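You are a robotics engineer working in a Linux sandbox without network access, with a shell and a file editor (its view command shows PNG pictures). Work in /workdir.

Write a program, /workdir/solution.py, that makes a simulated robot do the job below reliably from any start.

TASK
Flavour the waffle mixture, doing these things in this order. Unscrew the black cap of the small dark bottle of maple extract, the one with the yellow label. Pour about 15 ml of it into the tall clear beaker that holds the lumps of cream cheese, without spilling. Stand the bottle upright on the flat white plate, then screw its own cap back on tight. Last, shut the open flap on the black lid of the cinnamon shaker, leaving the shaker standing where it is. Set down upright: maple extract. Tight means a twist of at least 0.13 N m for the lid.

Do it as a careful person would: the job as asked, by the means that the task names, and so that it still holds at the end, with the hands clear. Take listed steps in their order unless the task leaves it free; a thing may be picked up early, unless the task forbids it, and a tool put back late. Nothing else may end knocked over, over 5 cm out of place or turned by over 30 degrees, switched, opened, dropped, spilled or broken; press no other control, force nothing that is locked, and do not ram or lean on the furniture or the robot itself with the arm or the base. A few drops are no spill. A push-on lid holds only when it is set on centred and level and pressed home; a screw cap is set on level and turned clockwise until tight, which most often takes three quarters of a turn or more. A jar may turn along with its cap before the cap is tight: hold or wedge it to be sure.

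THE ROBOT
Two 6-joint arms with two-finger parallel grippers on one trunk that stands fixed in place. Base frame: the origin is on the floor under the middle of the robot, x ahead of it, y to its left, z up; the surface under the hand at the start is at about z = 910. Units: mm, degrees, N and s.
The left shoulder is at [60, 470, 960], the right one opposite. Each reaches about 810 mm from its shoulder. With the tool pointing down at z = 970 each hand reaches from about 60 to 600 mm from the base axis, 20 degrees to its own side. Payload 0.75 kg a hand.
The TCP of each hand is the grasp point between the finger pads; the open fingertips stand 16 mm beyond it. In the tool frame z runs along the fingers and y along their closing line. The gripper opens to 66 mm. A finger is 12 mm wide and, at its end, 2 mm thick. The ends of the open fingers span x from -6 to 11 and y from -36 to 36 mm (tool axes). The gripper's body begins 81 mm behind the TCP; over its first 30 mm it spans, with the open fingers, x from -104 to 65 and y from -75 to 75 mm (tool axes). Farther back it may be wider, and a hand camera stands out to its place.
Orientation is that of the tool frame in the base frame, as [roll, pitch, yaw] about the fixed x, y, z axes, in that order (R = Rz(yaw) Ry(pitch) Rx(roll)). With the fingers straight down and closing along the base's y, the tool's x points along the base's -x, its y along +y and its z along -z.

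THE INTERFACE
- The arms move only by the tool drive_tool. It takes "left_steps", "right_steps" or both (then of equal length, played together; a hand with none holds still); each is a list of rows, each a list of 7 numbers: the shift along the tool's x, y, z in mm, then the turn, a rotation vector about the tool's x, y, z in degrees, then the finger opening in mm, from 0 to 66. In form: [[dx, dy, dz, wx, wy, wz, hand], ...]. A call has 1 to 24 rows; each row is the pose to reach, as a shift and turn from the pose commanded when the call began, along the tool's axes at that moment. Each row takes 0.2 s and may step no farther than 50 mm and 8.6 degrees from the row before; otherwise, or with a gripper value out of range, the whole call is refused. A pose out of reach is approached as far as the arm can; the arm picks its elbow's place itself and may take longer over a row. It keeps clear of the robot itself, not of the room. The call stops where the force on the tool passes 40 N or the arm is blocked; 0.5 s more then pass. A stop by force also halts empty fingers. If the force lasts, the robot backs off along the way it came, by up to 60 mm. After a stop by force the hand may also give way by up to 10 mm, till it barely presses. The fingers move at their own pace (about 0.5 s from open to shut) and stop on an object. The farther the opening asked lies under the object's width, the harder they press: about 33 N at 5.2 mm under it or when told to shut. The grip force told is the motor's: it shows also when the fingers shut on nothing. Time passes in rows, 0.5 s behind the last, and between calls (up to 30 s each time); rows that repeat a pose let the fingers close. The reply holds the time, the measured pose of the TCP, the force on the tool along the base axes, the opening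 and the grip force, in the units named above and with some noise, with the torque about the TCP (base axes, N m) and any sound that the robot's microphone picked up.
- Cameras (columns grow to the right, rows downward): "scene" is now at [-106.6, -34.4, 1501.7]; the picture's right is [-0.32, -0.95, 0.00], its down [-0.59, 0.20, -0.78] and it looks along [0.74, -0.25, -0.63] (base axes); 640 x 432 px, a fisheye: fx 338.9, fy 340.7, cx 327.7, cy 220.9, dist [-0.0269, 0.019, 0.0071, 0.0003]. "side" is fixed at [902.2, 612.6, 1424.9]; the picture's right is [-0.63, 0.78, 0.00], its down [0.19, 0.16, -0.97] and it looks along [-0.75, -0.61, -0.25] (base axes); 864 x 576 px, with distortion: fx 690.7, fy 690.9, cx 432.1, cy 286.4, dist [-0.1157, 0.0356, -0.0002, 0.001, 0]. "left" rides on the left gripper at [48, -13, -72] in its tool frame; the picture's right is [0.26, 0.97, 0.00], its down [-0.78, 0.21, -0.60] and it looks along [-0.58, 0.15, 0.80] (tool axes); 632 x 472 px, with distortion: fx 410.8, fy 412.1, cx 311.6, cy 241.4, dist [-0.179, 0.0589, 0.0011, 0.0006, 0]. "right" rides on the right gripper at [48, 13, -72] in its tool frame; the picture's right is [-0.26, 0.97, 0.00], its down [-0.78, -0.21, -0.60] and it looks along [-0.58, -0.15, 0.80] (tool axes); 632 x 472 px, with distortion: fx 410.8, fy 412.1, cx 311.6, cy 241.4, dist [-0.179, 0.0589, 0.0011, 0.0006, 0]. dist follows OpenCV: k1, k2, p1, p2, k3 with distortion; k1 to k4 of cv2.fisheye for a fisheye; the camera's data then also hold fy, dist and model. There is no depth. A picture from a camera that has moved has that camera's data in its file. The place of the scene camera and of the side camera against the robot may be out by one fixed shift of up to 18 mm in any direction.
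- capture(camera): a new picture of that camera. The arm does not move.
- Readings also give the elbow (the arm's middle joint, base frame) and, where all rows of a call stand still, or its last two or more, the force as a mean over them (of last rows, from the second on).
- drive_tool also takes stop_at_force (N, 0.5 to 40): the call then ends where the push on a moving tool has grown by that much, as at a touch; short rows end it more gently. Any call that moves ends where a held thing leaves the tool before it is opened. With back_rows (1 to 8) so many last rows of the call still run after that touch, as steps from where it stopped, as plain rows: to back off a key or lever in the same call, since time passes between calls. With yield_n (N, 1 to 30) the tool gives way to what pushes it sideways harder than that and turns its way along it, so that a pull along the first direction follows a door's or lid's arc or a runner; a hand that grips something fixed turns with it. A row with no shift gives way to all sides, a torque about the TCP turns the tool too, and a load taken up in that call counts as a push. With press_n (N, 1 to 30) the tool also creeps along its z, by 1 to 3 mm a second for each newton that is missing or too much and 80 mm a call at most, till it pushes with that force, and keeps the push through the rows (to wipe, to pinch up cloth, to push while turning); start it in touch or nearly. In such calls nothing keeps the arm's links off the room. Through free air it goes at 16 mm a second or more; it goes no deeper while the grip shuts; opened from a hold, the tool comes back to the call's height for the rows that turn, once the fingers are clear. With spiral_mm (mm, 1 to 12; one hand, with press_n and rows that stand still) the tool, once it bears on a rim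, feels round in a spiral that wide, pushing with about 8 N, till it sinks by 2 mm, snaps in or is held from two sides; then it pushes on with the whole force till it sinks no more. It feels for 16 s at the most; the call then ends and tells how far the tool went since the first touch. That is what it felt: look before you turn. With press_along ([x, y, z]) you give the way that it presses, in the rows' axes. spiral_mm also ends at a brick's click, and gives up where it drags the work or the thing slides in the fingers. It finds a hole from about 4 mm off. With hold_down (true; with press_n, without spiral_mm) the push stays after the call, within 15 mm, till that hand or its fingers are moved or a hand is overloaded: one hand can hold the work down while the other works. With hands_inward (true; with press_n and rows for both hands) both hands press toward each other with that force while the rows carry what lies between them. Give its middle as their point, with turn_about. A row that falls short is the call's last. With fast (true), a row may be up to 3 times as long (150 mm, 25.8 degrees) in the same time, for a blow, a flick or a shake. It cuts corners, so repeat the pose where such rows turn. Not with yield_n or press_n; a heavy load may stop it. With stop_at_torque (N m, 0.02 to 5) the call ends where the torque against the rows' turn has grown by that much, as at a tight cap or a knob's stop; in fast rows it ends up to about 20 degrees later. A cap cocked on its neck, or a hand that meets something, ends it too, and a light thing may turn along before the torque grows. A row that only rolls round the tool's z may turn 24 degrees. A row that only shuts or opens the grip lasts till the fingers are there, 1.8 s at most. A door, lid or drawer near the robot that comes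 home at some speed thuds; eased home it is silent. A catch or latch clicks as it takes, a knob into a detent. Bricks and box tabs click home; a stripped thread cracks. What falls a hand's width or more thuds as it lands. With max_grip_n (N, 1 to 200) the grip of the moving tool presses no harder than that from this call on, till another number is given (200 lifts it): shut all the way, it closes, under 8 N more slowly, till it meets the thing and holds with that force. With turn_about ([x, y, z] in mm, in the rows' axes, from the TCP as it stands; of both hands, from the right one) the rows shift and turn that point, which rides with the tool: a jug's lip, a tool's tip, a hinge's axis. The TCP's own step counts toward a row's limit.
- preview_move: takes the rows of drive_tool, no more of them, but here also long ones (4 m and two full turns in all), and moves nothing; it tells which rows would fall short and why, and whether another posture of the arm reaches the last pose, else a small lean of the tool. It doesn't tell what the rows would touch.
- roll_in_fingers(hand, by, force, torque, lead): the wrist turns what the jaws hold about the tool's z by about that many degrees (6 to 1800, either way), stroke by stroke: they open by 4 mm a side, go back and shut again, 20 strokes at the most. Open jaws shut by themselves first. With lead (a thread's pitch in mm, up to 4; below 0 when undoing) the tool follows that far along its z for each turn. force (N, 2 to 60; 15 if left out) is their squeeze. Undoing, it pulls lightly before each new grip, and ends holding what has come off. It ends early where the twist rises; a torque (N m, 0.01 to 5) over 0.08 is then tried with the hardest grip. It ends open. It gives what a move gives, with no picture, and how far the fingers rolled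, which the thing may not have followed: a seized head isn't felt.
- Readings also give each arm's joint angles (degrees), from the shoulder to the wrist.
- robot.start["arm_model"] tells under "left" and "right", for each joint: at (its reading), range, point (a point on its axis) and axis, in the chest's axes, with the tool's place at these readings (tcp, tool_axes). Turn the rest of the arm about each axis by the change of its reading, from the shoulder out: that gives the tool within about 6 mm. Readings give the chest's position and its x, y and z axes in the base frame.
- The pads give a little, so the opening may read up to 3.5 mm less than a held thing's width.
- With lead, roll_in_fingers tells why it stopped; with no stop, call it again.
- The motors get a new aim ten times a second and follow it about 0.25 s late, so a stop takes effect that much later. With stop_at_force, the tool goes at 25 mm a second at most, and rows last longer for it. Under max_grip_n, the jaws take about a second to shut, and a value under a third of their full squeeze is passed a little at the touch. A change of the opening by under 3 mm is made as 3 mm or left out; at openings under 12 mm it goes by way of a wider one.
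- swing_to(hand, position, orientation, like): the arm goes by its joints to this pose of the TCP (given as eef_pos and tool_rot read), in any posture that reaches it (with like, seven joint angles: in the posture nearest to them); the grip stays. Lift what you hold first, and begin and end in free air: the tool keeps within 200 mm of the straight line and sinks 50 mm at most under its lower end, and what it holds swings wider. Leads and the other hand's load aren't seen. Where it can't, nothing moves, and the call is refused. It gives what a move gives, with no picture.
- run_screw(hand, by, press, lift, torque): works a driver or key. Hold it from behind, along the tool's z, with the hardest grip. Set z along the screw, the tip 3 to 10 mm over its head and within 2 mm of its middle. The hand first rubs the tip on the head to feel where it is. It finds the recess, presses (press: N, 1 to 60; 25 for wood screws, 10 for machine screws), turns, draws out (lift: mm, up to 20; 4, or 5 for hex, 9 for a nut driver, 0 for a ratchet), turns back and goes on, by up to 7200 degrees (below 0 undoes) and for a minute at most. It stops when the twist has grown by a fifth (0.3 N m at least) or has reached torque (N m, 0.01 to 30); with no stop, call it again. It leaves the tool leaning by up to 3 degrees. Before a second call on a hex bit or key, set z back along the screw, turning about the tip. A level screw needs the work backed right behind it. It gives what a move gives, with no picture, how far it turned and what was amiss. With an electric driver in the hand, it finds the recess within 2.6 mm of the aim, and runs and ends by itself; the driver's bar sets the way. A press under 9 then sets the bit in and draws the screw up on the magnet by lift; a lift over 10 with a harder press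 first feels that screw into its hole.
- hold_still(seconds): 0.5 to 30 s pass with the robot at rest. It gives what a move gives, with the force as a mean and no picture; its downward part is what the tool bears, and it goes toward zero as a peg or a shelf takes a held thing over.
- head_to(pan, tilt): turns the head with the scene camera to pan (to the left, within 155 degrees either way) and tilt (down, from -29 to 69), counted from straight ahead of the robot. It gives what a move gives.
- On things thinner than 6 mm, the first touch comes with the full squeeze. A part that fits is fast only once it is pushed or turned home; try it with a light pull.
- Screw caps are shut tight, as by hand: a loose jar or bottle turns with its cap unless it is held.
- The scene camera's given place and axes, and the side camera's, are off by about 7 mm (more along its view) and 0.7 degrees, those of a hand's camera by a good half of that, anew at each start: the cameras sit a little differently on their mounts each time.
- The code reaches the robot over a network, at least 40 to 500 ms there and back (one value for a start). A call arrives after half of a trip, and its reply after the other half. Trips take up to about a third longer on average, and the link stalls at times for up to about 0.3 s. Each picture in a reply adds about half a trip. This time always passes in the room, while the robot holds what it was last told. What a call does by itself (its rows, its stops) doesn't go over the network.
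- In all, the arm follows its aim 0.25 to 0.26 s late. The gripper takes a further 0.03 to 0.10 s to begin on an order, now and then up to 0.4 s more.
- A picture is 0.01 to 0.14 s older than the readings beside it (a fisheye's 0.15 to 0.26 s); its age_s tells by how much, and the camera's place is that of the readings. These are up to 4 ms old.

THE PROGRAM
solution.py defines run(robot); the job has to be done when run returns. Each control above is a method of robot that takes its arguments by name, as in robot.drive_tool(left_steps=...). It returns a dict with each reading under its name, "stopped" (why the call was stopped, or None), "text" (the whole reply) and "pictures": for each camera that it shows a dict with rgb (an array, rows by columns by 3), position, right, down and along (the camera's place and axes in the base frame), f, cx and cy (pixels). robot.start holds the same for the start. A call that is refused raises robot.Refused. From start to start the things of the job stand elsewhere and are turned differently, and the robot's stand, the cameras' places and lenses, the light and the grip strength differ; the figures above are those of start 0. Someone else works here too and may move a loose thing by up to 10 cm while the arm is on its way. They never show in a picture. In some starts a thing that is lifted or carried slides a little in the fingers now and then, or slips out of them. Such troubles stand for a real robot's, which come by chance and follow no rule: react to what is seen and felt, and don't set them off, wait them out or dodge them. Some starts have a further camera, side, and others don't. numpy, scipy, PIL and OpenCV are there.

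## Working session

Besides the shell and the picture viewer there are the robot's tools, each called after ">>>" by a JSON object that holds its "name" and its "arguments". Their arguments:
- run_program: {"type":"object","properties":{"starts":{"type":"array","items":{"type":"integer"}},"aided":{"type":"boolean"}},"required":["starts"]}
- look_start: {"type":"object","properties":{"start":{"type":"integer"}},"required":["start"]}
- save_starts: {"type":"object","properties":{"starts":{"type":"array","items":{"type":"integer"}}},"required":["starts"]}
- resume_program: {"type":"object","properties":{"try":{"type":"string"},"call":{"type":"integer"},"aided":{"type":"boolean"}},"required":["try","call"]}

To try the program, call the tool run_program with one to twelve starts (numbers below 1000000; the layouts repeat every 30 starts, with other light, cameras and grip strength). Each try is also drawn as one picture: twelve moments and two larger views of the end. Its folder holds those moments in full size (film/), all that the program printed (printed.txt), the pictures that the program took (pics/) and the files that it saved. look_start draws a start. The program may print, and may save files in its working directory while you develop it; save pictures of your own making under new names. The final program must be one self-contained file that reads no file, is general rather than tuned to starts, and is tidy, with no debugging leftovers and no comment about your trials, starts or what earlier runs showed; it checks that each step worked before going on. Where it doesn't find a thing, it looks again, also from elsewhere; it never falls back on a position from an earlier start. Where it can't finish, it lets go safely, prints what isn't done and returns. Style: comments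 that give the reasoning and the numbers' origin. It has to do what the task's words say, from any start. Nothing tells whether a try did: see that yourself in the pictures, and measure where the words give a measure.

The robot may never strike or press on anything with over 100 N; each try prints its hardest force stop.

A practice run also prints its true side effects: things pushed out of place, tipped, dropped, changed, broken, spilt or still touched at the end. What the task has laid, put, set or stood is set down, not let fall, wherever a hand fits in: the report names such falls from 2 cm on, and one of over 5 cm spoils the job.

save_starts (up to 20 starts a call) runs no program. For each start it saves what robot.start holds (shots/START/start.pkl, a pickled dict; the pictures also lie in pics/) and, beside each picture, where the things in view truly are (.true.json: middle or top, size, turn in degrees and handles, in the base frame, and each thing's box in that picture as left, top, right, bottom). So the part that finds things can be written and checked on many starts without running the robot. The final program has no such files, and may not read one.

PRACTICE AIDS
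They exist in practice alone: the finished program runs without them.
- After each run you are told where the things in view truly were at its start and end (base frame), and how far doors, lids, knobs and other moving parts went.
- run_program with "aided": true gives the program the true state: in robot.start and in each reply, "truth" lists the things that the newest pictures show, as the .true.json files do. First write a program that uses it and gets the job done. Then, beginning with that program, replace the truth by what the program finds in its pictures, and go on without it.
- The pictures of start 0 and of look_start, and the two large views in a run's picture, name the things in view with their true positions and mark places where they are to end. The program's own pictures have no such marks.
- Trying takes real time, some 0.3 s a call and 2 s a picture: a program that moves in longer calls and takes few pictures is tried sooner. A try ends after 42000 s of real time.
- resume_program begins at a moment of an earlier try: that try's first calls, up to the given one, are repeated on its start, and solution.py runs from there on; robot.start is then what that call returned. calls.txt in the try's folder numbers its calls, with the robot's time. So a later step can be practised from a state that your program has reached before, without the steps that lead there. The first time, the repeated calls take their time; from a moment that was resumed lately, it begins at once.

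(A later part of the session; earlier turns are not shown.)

```bash
cd /workdir; cat src/f_cap.py
```

```text
    # ---- back to the right hand and onto the plate

    def hand_back(self):
        """Both arms return to the postures in which the cap came off, where the right hand has the
        neck between its open fingers and sees what is left to correct."""
        right = self.right
        self.back_to_station()
        neck, down = right.forward(self.station[right])[:2]
        bottle = Found(neck - (TOP_GRIP + 4) * UP, UP, 1.0)  # an unscrewed cap stands 4 mm higher
        self.travel(right, neck + 65 * UP, down, self.station[right], [(*neck[:2], 40, neck[2])])
        right.go(neck + 10 * UP, down, speed=60)
        for _ in range(3):
            bottle = self.centre_on(UNCAPPED, bottle, BOTTLE_HEIGHT + 6)
            right.roll_to(-CROSSED)
            right.go(bottle.point(CARRY_GRIP), right.axes, within=2, speed=50)
            right.set_fingers(0)
            if right.holds(2 * BOTTLE_RADIUS):
                self.hang(bottle)
                self.release(self.left)
                return self.look_at_load()
            right.set_fingers(OPEN)
            self.withdraw(BOTTLE_HEIGHT + 12 - CARRY_GRIP)
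            right.roll_to(UNWOUND)
        raise Trouble("the right hand cannot take the bottle back")

    def plate_spot(self, foot):
        """The plate's middle; if that is at the end of the hand's reach, a nearer part of its floor."""
        inward = flat(self.right.shoulder - foot)
        return at_height(foot + unit(inward) * np.clip(norm(inward) - 490, 0, 25), COUNTER + PLATE_FLOOR)

    def look_at_plate(self):
        self.survey("plate")
        foot = self.place("plate")
        if norm(flat(foot - self.right.tcp)) < 60:
            rim = self.right.look().find(PLATE_RIM, foot, 30, lean=1, rise=10)
            foot = rim.foot if rim.score > 0.35 else foot
        return self.plate_spot(foot)

    def stand_on_plate(self):
        self.hand_back()
        stood = self.set_down(self.plate_spot(self.place("plate")), self.look_at_plate)
        # With empty fingers the whole bottle shows: its height, and by its lean the wrist's own.
        self.right.go(stood + UP * (BOTTLE_HEIGHT + 12), self.right.axes, speed=80)
        self.right.roll_to(UNWOUND)
        self.stood = self.centre_on(UNCAPPED, Found(stood, UP, 1.0), BOTTLE_HEIGHT + 6, standing=True).foot
        self.withdraw(45)

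    # ---- the cap on the counter

    def seek(self, name, shape, least, near, height, roll, **doubt):
        """Find a thing from above with the right hand's camera, all round if it is not where it was."""
        arm = self.right
        for reach, turn in ((25, roll), (130, 0), (130, 120), (130, -120)):
            axes = self.down(near, turn)
            rise = next((h for h in range(60, 0, -10) if reach > 25 and arm.reaches(near + UP * (height + h), axes)), 0)
            lookout = arm.leaning(near + UP * (height + rise), axes)
            if arm.clearance(arm.needed(*lookout), self.tall_things()) < 0:
                continue
            self.travel(arm, *lookout, speed=120)
            view = arm.look()
            found = view.find(shape, near, reach, **doubt)
            if found.score > least:
                return found, view
        raise Trouble(f"cannot find the {name} again")

    def see_cap(self):
        """The cap, with the hand over it, and the picture that shows it."""
        for _ in range(4):
            cap, view = self.seek("cap", LONE_CAP, 0.45, self.cap, 90, 0, lean=2, rise=12)
            self.cap = at_height(cap.foot, COUNTER)
            if norm(flat(cap.foot - self.right.tcp)) < 25:
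                return cap, view
        raise Trouble("the cap's place keeps changing")

    def grip_cap(self, cap, way):
        """Close the fingers on it. They open only a little, to fit between things."""
        arm = self.right
        axes, (_, _, grasp, _) = self.grasp_poses(cap.point(CAP.middle) - CAP.middle * UP, way)
        arm.go(grasp - 26 * axes[:, 2], axes, within=2, speed=80)
        doubt = 6 if way[0] == 90 else 14  # the arm's errors change with the wrist's posture
        seen = arm.look().find(CAP, cap.foot, doubt + 4, cap.axis, lean=1, rise=doubt)
        if seen.score < 0.4:
            raise Lost("the cap is not between the right hand's fingers")
        grasp = grasp + seen.foot - cap.foot
        arm.set_fingers(CAP_WIDTH + 12)
        arm.descend(grasp, axes, within=1.5, speed=40)
        arm.set_fingers(0)
        arm.check_hold(CAP_WIDTH)
        self.hang_cap(way[3] + arm.tcp[2] - grasp[2])

    def lift_cap(self):
        arm = self.right
        arm.go(arm.tcp + 20 * UP, arm.axes, within=10, speed=50)
        arm.go(arm.tcp + 50 * UP, arm.axes, within=10, speed=80)
        arm.check_hold(CAP_WIDTH)

    def barest_roll(self, foot, view, rolls):
        """The roll that keeps the hand off tall things and has plain, pale ground under the fingertips."""
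        tips = np.array([(x, side * y, 0) for x in range(-8, 14, 3) for side in (-1, 1) for y in range(19, 29, 3)])
        rolls = [roll for roll in rolls if abs(roll) <= WOUND and self.room_for(foot, (90, 0, roll, CAP_GRIP)) > 5]
        if not rolls:
            raise Trouble("no room or reach to take the cap")
        light = [view.at(view.light, foot + tips @ self.down(foot, roll).T) for roll in rolls]
        return rolls[np.argmax(np.percentile(np.nan_to_num(light, nan=0.6), 10, axis=1) - np.abs(rolls) / 2000)]

    def right_cap(self):
        """One step toward having the cap top up on the bare spot; tells if it is so already. It is
        first brought there, if lying then with its axis the way it is tipped, and then tipped."""
        standing, view = self.see_cap()
        lying = view.find_lying(CAP, standing.point(CAP_WIDTH / 2), 8)
        cap = max(standing, lying, key=lambda found: found.score)
        room, swerve = max((min(self.room_for(self.spot, (pitch, swerve, 0, CAP_GRIP)) for pitch in TIPPING), swerve)
                           for swerve in range(-90, 91, 30))
        along = (self.right.azimuth(cap.foot) - bearing(cap.axis) + 90) % 180 - 90  # the roll to close across it
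        if norm(flat(cap.foot - self.spot)) > 40 or (cap is lying and abs((along + swerve + 90) % 180 - 90) > 25):
            rolls = along + np.array([-180, 0, 180]) if cap is lying else range(-180, 180, 15)
            way, pitch = (90, 0, self.barest_roll(standing.foot, view, rolls), CAP_GRIP), 90
        elif cap is standing and not shows_hollow(view, cap):
            return True
        elif room > 5:
            way, pitch = (TIPPING[0], swerve, 0, CAP_GRIP + 3), TIPPING[1]
        else:
            raise Trouble("no room or reach to turn the cap over")
        self.grip_cap(cap, way)
        self.lift_cap()
        self.set_cap_aside(pitch=pitch, swerve=swerve)
        return False

    def recover_cap(self):
        """A cap that has slipped out lies under the place where the hand stopped, any way up."""
        self.cap = at_height(self.right.tcp, COUNTER)
        for _ in range(10):
            self.right.set_fingers(OPEN)
            try:
                if self.right_cap():
                    return
            except Lost:
                self.cap = at_height(self.right.tcp, COUNTER)
        raise Trouble("cannot stand the dropped cap up")

    # ---- the cap goes back on

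    def cap_depth(self):
        """How far the held cap's rim seems to be beyond the TCP. The line of sight to its top is
        surer than the distance, so it is cut with the tool's axis."""
        arm = self.right
        cap = arm.in_room(self.hanging)
        cap = arm.in_hand(arm.look().find(CAP_TOP, cap.foot - 4 * UP, 3, cap.axis, lean=2, rise=10))
        if cap.score < 0.3:
            return self.hanging.foot[2] + self.cap_error
        sight = cap.point(CAP_HEIGHT) - arm.eye
        return arm.eye[2] - sight[2] * (arm.eye[:2] @ sight[:2]) / (sight[:2] @ sight[:2]) + CAP_HEIGHT

    def pick_cap(self):
        """Two grips, a quarter turn apart, slide the cap onto the axis that the wrist rolls about."""
        arm = self.right
        cap = self.see_cap()[0]
        if norm(flat(cap.foot - self.spot)) > 50:
            raise Lost("the cap is not where it was set down")
        self.grip_cap(cap, (90, 0, 0, CAP_GRIP))
        arm.set_fingers(CAP_WIDTH + 10)
        arm.roll_to(arm.order[5] - 90)
        arm.set_fingers(0)
        arm.check_hold(CAP_WIDTH)
        self.hang_cap(self.hanging.foot[2])
        self.cap_error = self.cap_depth() - self.hanging.foot[2]
        self.lift_cap()

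    def find_mouth(self):
        """With the cap hovering over it, and the wrist rolled as it will be to set the cap on, since
        the hand sags toward its heavy side. The cap hides the neck, so the bottle's height and lean
        are taken as known. Also notes whether the cap has slid in the fingers."""
        arm, height = self.right, BOTTLE_HEIGHT + CAP_HEIGHT + 25
        for _ in range(5):
            bottle = self.seek("bottle", UNCAPPED, 0.2, self.stood, height, UNWOUND, lean=0.1, rise=0.2)[0]
            self.stood = at_height(bottle.foot, self.stood[2])
            if norm(flat(bottle.foot - arm.tcp)) < 6:
                break
        arm.check_hold(CAP_WIDTH)
        self.hang_cap(max(self.cap_depth() - self.cap_error, self.hanging.foot[2] - 1))  # it only slides out
        return self.stood + BOTTLE_HEIGHT * UP

    def bottle_came_along(self):
        """Whether the bottle hangs from the lifted cap, which then has gone on unnoticed. Seen from
        above, the label's height is good to about 12 mm."""
        label = self.right.look().find(LABELLED, self.stood + 30 * UP, 6, lean=2, rise=14)
        return label.score > 0.35 and label.foot[2] > self.stood[2] + 20

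    def set_cap_on(self):
        """The cap has little over a millimetre of play. Where it lands on the lip, it is lifted and
        tried beside; it is on when it has sunk over the neck, which it does by 11 mm."""
        arm = self.right
        # A honeycomb of places from the middle outward, and farther along the camera's line of sight.
        # The hand drifts outward by 1.2 mm as it comes down.
        nudges = sorted(([1.9 * (i + j / 2), 1.65 * j, 0] for i in range(-3, 4) for j in range(-2, 3)),
                        key=lambda nudge: math.hypot(0.7 * nudge[0], nudge[1])) - np.array([1.2, 0, 0])
        for count in (7, 15, 15, 15):
            mouth = self.find_mouth()
            axes = self.down(mouth, UNWOUND)
            touches = [mouth[2] + self.hanging.foot[2]]  # the TCP's height at the lip: as seen, then as felt
            for nudge in nudges[:count] @ axes.T:
                lip = np.median(touches[-3:])
                landing = arm.needed(at_height(mouth + nudge, lip), axes)
                arm.go(*arm.on_arc(landing, 16), within=3, speed=40)
                arm.sink_to(lip + 6)
                over = max(arm.tcp[2] - lip, 4)
                arm.trim(*arm.on_arc(landing, over), 0.6)
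                arm.lower(over + 16, by_shoulder=True)
                if arm.tcp[2] < lip - 6:
                    return arm.set_fingers(OPEN)
                touches.append(arm.tcp[2])
            arm.go(*arm.on_arc(landing, 25), within=5, speed=40)
            if self.bottle_came_along():
                arm.lower(45, by_shoulder=True)
                return arm.set_fingers(OPEN)
        raise Trouble("the cap does not go onto the neck")

    def screw_stroke(self, force, prove):
        """Turn clockwise while pressing down, then let go. Once the cap is seated the bottle turns
        along, at a twist that grows with the push. To prove it tight, that twist has to be such,
        over 140 degrees, that the harder push of a last quick nip makes more than enough of it."""
        arm = self.right
        resting, twists, tight = arm.order, [], False
        for _ in range(36):
            if arm.order[5] > WOUND - 1:
                break
            if arm.pressing() < 0.8 * force:  # at the outset, and after a stop has taken the push off
                arm.bear_down(force)
            elif arm.bear_down(force, min(35, WOUND - arm.order[5])):
                twists.append(arm.read("wrist_torque")[2] - WRIST_FRICTION)
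                if tight := prove and len(twists) > 3 and np.mean(twists[-4:]) * NIP / force > 1.1 * TIGHT:
                    arm.push(NIP - force, min(24, WOUND + 8 - arm.order[5]), turn=125, fast=True)
                    break
        arm.drive(np.r_[resting[:5], arm.joints[5]], speed=40)
        arm.set_fingers(OPEN)
        return tight

    def screw_tight(self):
        """The left hand seldom reaches the plate, so the bottle is held by pressing it down. A light
        stroke runs the cap down its thread; then it has to prove tight in two fresh grips."""
        arm, proofs = self.right, 0
        for stroke in range(7):
            arm.roll_to(UNWOUND)
            self.stood = self.centre_on(CAPPED, Found(self.stood, UP, 1.0), SCREW_GRIP, standing=True).foot
            arm.set_fingers(0)
            arm.check_hold(CAP_WIDTH)  # the bare neck is 17 mm wide
            # The stop goes by a reading with the friction in it, which grows as the elbow straightens.
            force = np.interp(arm.joints[2], (42, 70), (18, 27)) if stroke else 12
            proofs += self.screw_stroke(force, prove=stroke > 0)
            if proofs == 2:
                return
        raise Trouble("the cap does not tighten")

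    def cap_bottle(self):
        for _ in range(3):
            try:
                self.pick_cap()
                self.set_cap_on()
                self.screw_tight()
                break
            except Lost:
                self.recover_cap()
        else:
            raise Trouble("the cap keeps slipping from the fingers")
        self.withdraw(45)
        self.see_bottle(CAPPED, Found(self.stood, UP, 1.0), standing=True)
        self.go_home(self.right)
```

```bash
cd /workdir; cat src/a_head.py src/d_job.py
```

```text
"""Flavour the waffle mixture with maple extract.

The right hand lifts the bottle and brings it to the left one, which holds it while the cap is
unscrewed and then pours, watched by the right hand's camera. The right hand takes the open
bottle back, stands it on the plate and screws the cap on. The left hand shuts the shaker's flap.

Units are mm, degrees and newtons; places are in the robot's base frame.
"""
import contextlib
import itertools
import math
import warnings

import cv2
import numpy as np
from scipy.spatial.transform import Rotation

warnings.filterwarnings("ignore", "Gimbal lock")  # a level hand has many angles, all equally good

UP = np.array([0.0, 0.0, 1.0])
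COUNTER = 910.0  # height of the work top, as given


class Trouble(Exception):
    """A step has failed in a way that trying again has not mended."""


class Lost(Trouble):
    """A thing has left the fingers, or is not where the hand went for it."""


# ---------------------------------------------------------------------------------- geometry

def norm(v):
    return float(np.linalg.norm(v))


def unit(v):
    v = np.asarray(v, float)
    return v / (np.linalg.norm(v, axis=-1, keepdims=True) + 1e-12)


def flat(v):
    return np.array([v[0], v[1], 0.0])


def at_height(p, z):
    return np.array([p[0], p[1], z], float)


def heading(azimuth):
    return np.array([math.cos(math.radians(azimuth)), math.sin(math.radians(azimuth)), 0.0])


def bearing(v):
    return math.degrees(math.atan2(v[1], v[0]))


def matrix(rotation_vector):
    return Rotation.from_rotvec(rotation_vector, degrees=True).as_matrix()


def vector(rotation_matrix):
    return Rotation.from_matrix(rotation_matrix).as_rotvec(degrees=True)


def between(a, b):
    """The shortest rotation that takes direction a to direction b."""
    return Rotation.align_vectors([b], [a])[0].as_matrix()


def aim(azimuth, pitch, roll=0.0):
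    """Tool axes with the fingers toward azimuth, pitch under the horizon; at roll 0 they close
    level and the camera is underneath."""
    z = heading(azimuth) * math.cos(math.radians(pitch)) - UP * math.sin(math.radians(pitch))
    y = heading(azimuth + 90)
    return np.column_stack([np.cross(y, z), y, z]) @ matrix(UP * roll)


# --------------------------------------------------------------------------------------- job

# Each thing with the least score that it has in the scene camera's pictures.
THINGS = {"bottle": (CAPPED, 0.42), "beaker": (DISTANT_BEAKER, 0.35), "plate": (PLATE, 0.45),
          "shaker": (SHAKER, 0.45)}
MOVED = 130.0  # someone may move a thing by 100 mm; the rest is for the cameras' errors
HEAD = (-8.0, 47.0)  # pan and tilt that take in all that the arms can reach
CAP_WIDTH = 23.0
# The right TCP over the bottle's foot: to hold the cap as deep as the shoulder lets the fingertips
# go, and to carry the bottle by its body, where it can slide by 25 mm and still be held.
TOP_GRIP, CARRY_GRIP = 90.0, 45.0
# Pressed down and turned, the fingers creep along the cap by 4 mm. From here they don't reach the
# shoulder, where they would turn the bottle itself and a loose cap would feel tight.
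SCREW_GRIP = 98.0
BODY_GRIP = 22.0  # the same for the left hand, whose body then stays under the right one's
FALLEN_GRIP = 52.0  # across a bottle that lies on its side; this leaves room for the left fingers
# The bottle's foot where the hands meet: between the shoulders and short of the counter, where
# nothing can be in the way.
STATION = np.array([110.0, -40.0, 995.0])
CARRY = 1000.0  # the height at which its foot clears what lies on the counter
# What lies about on the counter, as one vast cylinder: its side is the nearest that the edge comes.
CLUTTER = (9200.0, 0.0, 9000.0, COUNTER + 55)
WOUND, UNWOUND = 165.0, -165.0  # the right wrist's roll at either end of a stroke
CROSSED = 90.0  # and the roll, either way, at which the hands' fingers pass between each other
WRIST_DOWN, WRIST_UP = np.array([0, 0, 0, 0, 45, 0]), np.array([0, 0, 0, 0, -45, 0])
# The left TCP from the rim's middle while it pours. The mouth, 69 mm from the TCP, is then 15 mm
# short of the middle, as the stream curves onward, and the bottle stays 12 mm over the rim.
POUR_SIDE, POUR_HEIGHT, HOVER = 84.0, 42.0, 75.0
POOL_CLOSED = 0.7  # the dark share of the beaker's floor; glints on the ripples take up to a fifth
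CAP_GRIP = 19.0  # TCP over the counter to pick the cap up, which leaves 3 mm under the fingertips
# Taken at the first pitch and set down at the second, the cap is past its balance and settles on
# its next face, while the gripper's body stays 35 mm over the counter.
TIPPING = (53.0, 123.0)
TIGHT, WRIST_FRICTION = 0.13, 0.05  # N m: the task's twist, and what the wrist reads as it rolls with no load
NIP = 42.0  # the robot's stop at 40 N comes a quarter second late, so for one row the hand can press this hard
FINGERTIP = np.array([1.0, 0.0, 16.0])
CAMERA_UP = -160.0  # the left wrist's roll that puts its camera on top, short of the joint's stop
READY_ROLL = 35.0  # with the hand's pitch a tilt of 45 degrees; a full bottle runs from about 65


def capped_at(foot):
    """The standing bottle as an obstacle."""
    return [(*foot[:2], BOTTLE_RADIUS, foot[2] + CAPPED_HEIGHT)]


class Job:
    def __init__(self, robot):
        self.link = Link(robot)
        self.left, self.right = Arm(self.link, "left"), Arm(self.link, "right")
        self.home = {arm: arm.order for arm in (self.left, self.right)}
        self.seen = {}  # where the scene camera last saw each thing's foot
        self.bias = np.zeros(3)  # from there to where the right hand finds it
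        self.spot = None  # a bare place on the counter
        self.hanging = self.held = None  # the load of the right and of the left hand, in its tool's axes
        self.cap = self.stood = None  # where the cap and the open bottle were set down
        self.cap_error = 0.0  # by how much the camera misjudges the cap's depth in the fingers
        self.station = None  # both arms' joints as the cap came off

    # ---- finding things

    def place(self, name):
        return self.seen[name] + self.bias

    def sight(self, view, name, sure=False, anywhere=False):
        """Note where a thing shows in a scene picture: near its last place, if it has one. Where a
        hand may be hiding it, only a sure sighting counts."""
        shape, least = THINGS[name]

        def allowed(feet):
            """Within the arms' reach; this leaves out the white bowl and the bottles by the wall."""
            by_right_hand = np.linalg.norm((feet - self.right.shoulder)[..., :2], axis=-1) < 640
            ahead = np.linalg.norm(feet[..., :2], axis=-1) < 760
            return (feet[..., 0] > 200) & (by_right_hand | (ahead & (name != "plate")))

        region = (self.seen[name], MOVED) if name in self.seen and not anywhere else ([450, -180, COUNTER], 680)
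        found = view.find(shape, *region, lean=0.5, rise=0, allowed=allowed)
        if name == "bottle" and found.score < least and not sure:  # before something black, only its label shows
            found, least = view.find(LABELLED, *region, lean=0.5, rise=0, allowed=allowed), 0.66
        if in_sight := found.score > (0.6 if sure else least) and allowed(found.foot):
            self.seen[name] = at_height(found.foot, COUNTER)
        return in_sight

    def survey(self, *needed):
        """Look for all things; for those needed, again with the head turned if they don't show."""
        view = self.link.look("scene")
        missing = [name for name in THINGS if not self.sight(view, name, name not in needed) and name in needed]
        for pan, tilt in ((20, 5), (-20, -8), (0, 0)) if missing else ():
            self.turn_head(pan, tilt)
            other = self.link.look("scene")
            missing = [name for name in missing if not self.sight(other, name, anywhere=True)]
        if missing:
            raise Trouble(f"cannot find the {missing[0]}")
        return view

    def turn_head(self, pan, tilt):
        self.link.call("head_to", pan=HEAD[0] + pan, tilt=HEAD[1] + tilt)
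        self.link.call("hold_still", seconds=0.5)  # its pictures are up to 0.26 s old

    def tall_things(self):
        return [(*self.place("beaker")[:2], BEAKER_RADIUS, COUNTER + BEAKER_HEIGHT),
                (*self.place("shaker")[:2], SHAKER_RADIUS, COUNTER + SHAKER_HEIGHT + FLAP_LENGTH),
                *([] if self.stood is None else capped_at(self.stood))]

    def travel(self, arm, tcp, axes, near=None, also=(), **how):
        arm.travel(arm.needed(tcp, axes, near), [CLUTTER, *self.tall_things(), *also], **how)

    def go_home(self, arm, also=()):
        arm.travel(self.home[arm], [CLUTTER, *self.tall_things(), *also])

    def bare_spot(self, view):
        """The place in easy reach of the right hand with the most plain, pale counter round it.
        The spot chosen before stays while it has room for the open fingers."""
        x, y = np.meshgrid(np.arange(150, 700, 4.0), np.arange(-850, -50, 4.0))
        grid = np.stack([x, y, np.full_like(x, COUNTER)], -1)
        light = np.nan_to_num(view.at(view.light, grid - self.bias))
        plain = (light > 0.5) & (cv2.morphologyEx(light, cv2.MORPH_GRADIENT, np.ones((3, 3))) < 0.07)
        room = 4 * cv2.distanceTransform(np.pad(plain, 1).astype(np.uint8), cv2.DIST_L2, 5)[1:-1, 1:-1]
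        # The rolling gripper sweeps 128 mm; it has to miss the beaker and a bottle on the plate.
        for name, berth in (("plate", 130), ("beaker", 170), ("shaker", 140)):
            room = np.minimum(room, np.linalg.norm(grid - self.place(name), axis=-1) - berth)
        if self.spot is None or room.flat[np.argmin(np.linalg.norm(grid - self.spot, axis=-1))] < 35:
            reach = np.linalg.norm((grid - self.right.shoulder)[..., :2], axis=-1)
            remote = np.abs(reach - 380) + 0.3 * np.linalg.norm(grid - self.place("plate"), axis=-1)
            worth = np.where((reach > 320) & (reach < 485), np.minimum(room, 80) - 0.05 * remote, 0)
            if worth.max() < 20:
                raise Trouble("no bare place on the counter")
            self.spot = grid.reshape(-1, 3)[np.argmax(worth)]
        return self.spot

    # ---- the bottle in the right hand

    def down(self, point, roll=0.0):
        return aim(self.right.azimuth(point), 90, roll)

    def grasp_poses(self, foot, way):
        """For a way (pitch, swerve, roll, grip): the tool's axes, and two places to look from, on
        the camera's side, the grasp, and the lift, which draws in from the end of the reach. The
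        middle of the pads, 8 mm beyond the TCP, meets the same height at any pitch."""
        pitch, swerve, roll, grip = way
        axes, inward = aim(self.right.azimuth(foot) + swerve, pitch, roll), flat(self.right.shoulder - foot)
        grasp = foot + UP * (grip - 8) - 8 * axes[:, 2]
        lifted = grasp + UP * (CARRY - COUNTER) + unit(inward) * np.clip(norm(inward) - 470, 0, 30)
        return axes, [grasp + axes @ [30, 0, -95], grasp + axes @ [10, 0, -45], grasp, lifted]

    def room_for(self, foot, way):
        """The least clearance in the poses of a grasp, if all of them are well within reach."""
        arm = self.right
        axes, places = self.grasp_poses(foot, way)
        postures = [arm.posture(tcp, axes, self.home[arm]) for tcp in places]
        if any(joints is None or joints[2] < 36 or joints[4] < 15 for joints in postures):
            return -math.inf
        return arm.clearance(np.array(postures), self.tall_things()).min()

    def choose_grasp(self, foot, before):
        """Straight down and by the body if it can be; else pitched, turned or by the cap, as little
        as reach and room ask. Each drawback counts as so many mm of room."""
        ways = [(90, 0, roll, grip) for grip in (CARRY_GRIP, TOP_GRIP) for roll in range(-135, 136, 45)]
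        # Set down any flatter than this, the body grip would straighten the wrist.
        ways += [(pitch, swerve, 0, grip) for grip, flattest in ((CARRY_GRIP, 50), (TOP_GRIP, 40))
                 for pitch in (75, 62, flattest) for swerve in range(-60, 61, 15)]
        best = (-math.inf, 0, None)
        for way in ways:
            pitch, swerve, roll, grip = way
            worth = 4 * (way == before) - (90 - pitch) / 5 - abs(swerve) / 15 - abs(roll) / 45 - 15 * (grip == TOP_GRIP)
            if worth + 35 > best[0] and (room := self.room_for(foot, way)) > 5:
                best = max(best, (worth + min(room, 35), room, way))
        if not best[2]:
            raise Trouble("no room or reach to take the bottle")
        return best[2]

    def see_standing(self, foot, reach, rise):
        found = self.right.look().find(CAPPED, foot, reach, rise=rise)
        if found.score < 0.15:
            raise Lost("the bottle is not where it was seen")
        return self.right.plumb(found)

    def close_in(self):
        """Bring the open fingers round the bottle, looking before each step. Gives the bottle and
        the way to take it."""
        arm, foot = self.right, self.place("bottle")
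        way = self.choose_grasp(foot, None)
        for _ in range(5):
            axes, places = self.grasp_poses(foot, way)
            self.travel(arm, places[0], axes, self.home[arm], capped_at(foot))
            before = self.seen["bottle"], foot, way
            in_sight = self.sight(self.link.look("scene"), "bottle")
            if norm(self.seen["bottle"] - before[0]) > 15:
                foot = self.place("bottle")
                way = self.choose_grasp(foot, way)
                continue
            found = self.see_standing(foot, 50, 20)
            foot = at_height(found.foot, COUNTER)
            if not in_sight and norm(foot - before[1]) > 20:  # it may have been moved behind the hand
                self.go_home(arm, capped_at(foot))
                self.survey("bottle")
            self.bias = foot - self.seen["bottle"]  # the cameras' difference holds for all things
            way = self.choose_grasp(foot, way)
            if norm(foot - before[1]) < 15 and way == before[2]:
                break
        else:
            raise Lost("the bottle's place keeps changing")
        for step, within in ((1, 3), (2, 1.5), (2, 1.5)):
            axes, places = self.grasp_poses(found.foot, way)
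            if norm(places[step] - arm.tcp) < 2.5:
                break
            arm.go(places[step], axes, within, speed=80)
            found = self.see_standing(found.foot, 12, 12)
        if norm(flat(found.foot - self.place("bottle"))) < 20:
            self.bias = flat(found.foot - self.seen["bottle"])
        return found, way

    def see_bottle(self, shape, bottle, standing):
        """The bottle between the open right fingers, within 20 mm of where it is thought to be."""
        for _ in range(2):
            found = self.right.look().find(shape, bottle.foot, 20, bottle.axis, lean=5, rise=18)
            if found.score > 0.2:
                return self.right.plumb(found) if standing else found
        raise Trouble("the bottle is not between the right hand's fingers")

    def centre_on(self, shape, bottle, grip, standing=False):
        """Bring the TCP onto the bottle's axis, so far over its foot, and the tool in line with it."""
        arm = self.right
        for moves_left in (3, 2, 1, 0):
            bottle = self.see_bottle(shape, bottle, standing)
            seen = arm.in_hand(bottle)
            miss = seen.point(grip)
            if not moves_left or (norm(miss[:2]) < 1.7 and abs(miss[2]) < 2.5 and norm(seen.axis[:2]) < 0.035):
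                return bottle
            arm.descend(bottle.point(grip), between(arm.axes[:, 2], -bottle.axis) @ arm.axes, within=1.2, speed=40)

    def pick_bottle(self):
        """Gives the way that the bottle was taken."""
        arm = self.right
        self.seen.pop("bottle", None)  # the hand itself may have moved it
        self.survey("bottle")
        found, way = self.close_in()
        axes, (_, _, grasp, lifted) = self.grasp_poses(found.foot, way)
        width = CAP_WIDTH if way[3] == TOP_GRIP else 2 * BOTTLE_RADIUS
        arm.set_fingers(0)
        arm.check_hold(width)
        self.hang(found)
        arm.go(arm.tcp + 20 * UP + 5 * unit(flat(found.foot - self.place("beaker"))), axes, within=10, speed=50)
        arm.go(lifted, axes, within=10, speed=80)
        if arm.holds(width) and self.look_at_load() < 6:
            return way
        if arm.gap > CAP_WIDTH / 2:  # it hangs too low to be carried, so it goes back
            arm.go(grasp + 65 * UP, axes, speed=80)
            arm.lower(80)
        raise Lost("the bottle has slid in the fingers")

    def look_at_load(self):
        """Notes how the bottle hangs in the right hand now, and tells how far it has slid."""
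        believed = self.right.in_room(self.hanging)
        seen = self.right.look().find(LABELLED, believed.point(-10), 10, believed.axis, lean=4, rise=20)
        if seen.score < 0.3:
            return 0.0
        self.hang(seen)
        return (believed.foot - seen.foot) @ believed.axis

    def start_over(self):
        """Open the right hand and take it out of the scene camera's way."""
        arm = self.right
        arm.set_fingers(OPEN)
        floor = STATION[2] if norm(flat(arm.tcp - STATION)) < 60 else COUNTER
        if (low := floor + CAPPED_HEIGHT + 40 - arm.tcp[2]) > 0:
            self.withdraw(np.clip(low, 45, 90))
        self.go_home(arm)

    def hang(self, bottle):
        self.hanging = self.right.in_hand(bottle)
        self.right.load = [(*self.hanging.point(height), 24) for height in (18, 48)]

    def hang_cap(self, below):
        self.hanging, self.right.load = Found(below * UP, -UP, 1.0), [(0, 0, 8, 14)]

    def set_down(self, spot, look_again, pitch=90, swerve=0):
        """Stand what the right hand holds on a spot, which look_again() tells anew from above it."""
        arm = self.right

        def pose(height):
            axes = aim(arm.azimuth(spot) + swerve, pitch) @ between(self.hanging.axis, -UP)
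            return spot + UP * height - axes @ self.hanging.foot, axes

        for _ in range(4):
            height = next((h for h in range(90, 40, -10) if arm.reaches(*pose(h))), 40)
            self.travel(arm, *arm.leaning(*pose(height)), speed=120)
            spot, before = look_again(), spot
            if norm(spot - before) < 30:
                break
        else:
            raise Trouble("the place to set down on keeps changing")
        # The hand is truly up to 12 mm lower than it reads, and the load may have slid down.
        arm.go(*pose(28), speed=80)
        if not arm.lower(48):
            raise Trouble("found no ground to set down on")
        stood = arm.in_room(self.hanging).foot
        arm.set_fingers(OPEN)
        return stood

    def set_aside(self, **slant):
        return self.set_down(self.spot, lambda: self.bare_spot(self.survey()), **slant)

    def withdraw(self, distance):
        arm = self.right
        arm.go(*arm.leaning(arm.tcp - distance * arm.axes[:, 2], arm.axes), within=10, speed=80)

    def see_fallen(self, near):
        """The bottle on its side, or None. From afar a standing one looks half like it."""
        view = self.link.look("scene")
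        lying = view.find_lying(CAPPED, at_height(near, COUNTER + BOTTLE_RADIUS), 300)
        standing = view.find(CAPPED, at_height(lying.foot, COUNTER), 100, lean=0.5, rise=0)
        if lying.score < max(standing.score, THINGS["bottle"][1]):
            return None
        sight = lying.point(CAPPED.middle) - view.eye  # surer than the distance
        middle = view.eye + sight * (COUNTER + BOTTLE_RADIUS - view.eye[2]) / sight[2] + self.bias
        axis = unit(flat(lying.axis))  # its slope is up to 8 degrees off in this picture
        return Found(middle - CAPPED.middle * axis, axis, lying.score)

    def across(self, bottle, pitch, swerve):
        """The place and the way to close the fingers across a lying bottle, with their tips about
        8 mm over the counter. The camera is on the foot's side, or under a pitched hand."""
        under = bottle.point(FALLEN_GRIP if pitch == 90 else 35) - BOTTLE_RADIUS * UP
        roll = bearing(-bottle.axis @ aim(self.right.azimuth(under) + swerve, pitch))
        if pitch == 90:  # square to the bottle, which slopes where one end rests on something
            slope = math.degrees(math.asin(bottle.axis[2]))
            return under, (90 - slope, -np.clip(roll, UNWOUND, WOUND), 0, BOTTLE_RADIUS + 4)
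        return under, (pitch, swerve, (roll + 90) % 180 - 90, BOTTLE_RADIUS + 9)

    def choose_slant(self, bottle):
        """The pitch and swerve to take a lying bottle: from above, or with the fingertips nearly level."""

        def dip(slant):
            """By how many mm one open fingertip is lower than the middle between them."""
            return OPEN / 2 * abs(self.grasp_poses(*self.across(bottle, *slant))[0][2, 1])

        for slant in [(90, 0), *sorted(itertools.product((75, 62, 50), range(-60, 61, 10)), key=dip)]:
            if dip(slant) < 10 and self.room_for(*self.across(bottle, *slant)) > 0:
                return slant
        raise Trouble("no room or reach to take the fallen bottle")

    def see_lying(self, bottle, reach):
        found = self.right.look().find_lying(CAPPED, bottle.point(CAPPED.middle), reach)
        if found.score < 0.3:
            raise Lost("the bottle does not lie where it was seen")
        return found

    def fetch_fallen(self, bottle):
        """Taken from straight above, it is upright in a level hand and goes to the station.
        If it can only be taken aslant, it is laid on the bare spot. Tells which was done."""
        arm = self.right
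        for _ in range(2):
            slant = self.choose_slant(bottle)
            axes, places = self.grasp_poses(*self.across(bottle, *slant))
            self.travel(arm, places[0], axes, self.home[arm])
            bottle = self.see_lying(bottle, 50)
            axes, places = self.grasp_poses(*self.across(bottle, *slant))
            if all(arm.reaches(place, axes) for place in places[1:]):
                break
        arm.descend(places[1], axes, within=2, speed=60)
        under, way = self.across(self.see_lying(bottle, 12), *slant)
        grasp, lifted = self.grasp_poses(under, way)[1][2:]
        arm.descend(grasp, arm.axes, within=2, speed=60)
        arm.set_fingers(0)
        arm.check_hold(2 * BOTTLE_RADIUS)
        if from_above := slant[0] == 90:
            self.hang(arm.in_room(Found(np.array([FALLEN_GRIP, 0, 4]), np.array([-1.0, 0, 0]), 1.0)))
        else:
            self.hang(Found(under, UP, 1.0))
        arm.go(lifted, axes, within=10, speed=80)
        if from_above:
            self.reach_in(arm, STATION + FALLEN_GRIP * UP, aim(arm.azimuth(STATION), 0))
            arm.check_hold(2 * BOTTLE_RADIUS)
        else:
            self.set_aside()
        return from_above

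    def fetch_standing(self):
        """The left hand can take a standing bottle only if the right one holds its body from
        straight above. A bottle that allows no such grip is first moved to the bare spot."""
        for _ in range(3):
            pitch, _, _, grip = self.pick_bottle()
            if pitch == 90 and grip == CARRY_GRIP:
                self.travel(self.right, STATION + CARRY_GRIP * UP, self.down(STATION, CROSSED), speed=120)
                self.look_at_load()
                return True
            self.set_aside()
            self.withdraw(95)
        return False

    def fetch_bottle(self):
        self.turn_head(0, 0)
        self.bare_spot(self.survey(*THINGS))
        fallen = None
        for _ in range(8):
            with contextlib.suppress(Lost):
                if self.fetch_fallen(fallen) if fallen else self.fetch_standing():
                    return
            left_at = self.right.tcp
            self.start_over()
            fallen = self.see_fallen(left_at)
        raise Trouble("cannot get hold of the bottle")

    # ---- two hands at the station

    def reach_in(self, arm, tcp, axes):
        """The wrist bends up for a level hand so near the shoulder. The arm turns first, folded."""
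        ready = arm.needed(tcp, axes, WRIST_UP)
        arm.travel(np.r_[ready[0], self.home[arm][1:]], [CLUTTER, *self.tall_things()])
        arm.swing(ready)

    def release(self, arm):
        """A level hand lets go, and leaves the way it came."""
        arm.set_fingers(OPEN)
        arm.go(arm.tcp - 100 * arm.axes[:, 2], arm.axes, within=10, speed=80)
        arm.swing(np.r_[arm.joints[0], self.home[arm][1:]])
        self.go_home(arm)

    def reach_round(self, bottle, axes):
        """Bring the open left fingers round the bottle, looking before each step. The two arms
        disagree about its place by up to 40 mm sideways, but only by 15 mm along the left one."""
        left = self.left
        for back, reach, rise in ((50, 50, 35), (0, 12, 12), (0, 8, 8)):
            foot = bottle.foot
            bottle = left.look().find(LABELLED_SIDE, foot, reach, bottle.axis, lean=4, rise=rise,
                                      allowed=lambda feet: np.abs((feet - foot) @ axes[:, 2]) < 25)
            if bottle.score < 0.2:
                return False
            level = between(UP, bottle.axis) @ axes
            left.go(bottle.point(BODY_GRIP) - back * level[:, 2], level, within=4 if back else 2, speed=80)
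        return True

    def hand_to_left(self):
        left, bottle = self.left, self.right.in_room(self.hanging)
        axes = aim(left.azimuth(STATION), 0)
        lookout = bottle.point(BODY_GRIP - 12) - 100 * axes[:, 2]  # a little low, as the camera looks upward
        self.reach_in(left, lookout, axes)
        for aside in (20, -20, 0):
            if self.reach_round(bottle, axes):
                break
            left.go(left.tcp + ((lookout - left.tcp) @ axes[:, 2]) * axes[:, 2], left.axes, within=10, speed=80)
            left.go(lookout + aside * axes[:, 1], axes, speed=80)
        else:
            raise Trouble("the left hand cannot see the bottle")
        left.set_fingers(0)
        if not left.holds(2 * BOTTLE_RADIUS):
            raise Trouble("the left hand has missed the bottle")
        self.held = Found(np.array([BODY_GRIP, 0, 0]), np.array([-1.0, 0, 0]), 1.0)
        left.load = [(-height, 0, 0, 22) for height in (-4, 23, 50)]

    def unscrew(self):
        left, right = self.left, self.right
        bottle = right.in_room(self.hanging)
        self.station = {left: left.joints,
                        right: right.needed(bottle.point(TOP_GRIP), self.down(STATION, UNWOUND), WRIST_DOWN)}
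        if right.joints[4] < 0:  # it has brought a fallen bottle
            self.release(right)
            self.travel(right, bottle.point(TOP_GRIP + 65), self.down(STATION, CROSSED), also=capped_at(bottle.foot))
        right.set_fingers(OPEN)
        right.go(bottle.point(TOP_GRIP + 8), right.axes, speed=80)
        right.roll_to(WOUND)
        self.centre_on(CAPPED, bottle, TOP_GRIP)  # a grip off the roll's axis would wrench the bottle
        right.set_fingers(0)
        for _ in range(4):
            right.shift(2 * UP, UNWOUND - right.order[5], turn=50)
            self.station = {arm: arm.joints for arm in (left, right)}
            # A cap that is off lets the hands part; one still on its thread takes the bottle along.
            apart, order = right.tcp[2] - left.tcp[2], right.order
            right.go(right.tcp + 22 * UP, right.axes, within=30, speed=30)
            if right.tcp[2] - left.tcp[2] > apart + 13 and right.holds(CAP_WIDTH):
                self.hang_cap(16)
                return left.check_hold(2 * BOTTLE_RADIUS)
            right.drive(order, speed=30)
            right.set_fingers(CAP_WIDTH + 15)
            right.roll_to(WOUND)
            right.set_fingers(0)
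        raise Trouble("the cap does not come off")

    def park_cap(self):
        try:
            self.right.go(self.right.tcp + 30 * UP, self.right.axes, within=10)
            self.set_cap_aside()
        except Lost:
            self.recover_cap()

    def set_cap_aside(self, **slant):
        self.cap = at_height(self.set_aside(**slant), COUNTER)
        self.withdraw(90)

    def open_bottle(self):
        self.fetch_bottle()
        self.hand_to_left()
        self.unscrew()
        self.park_cap()
```

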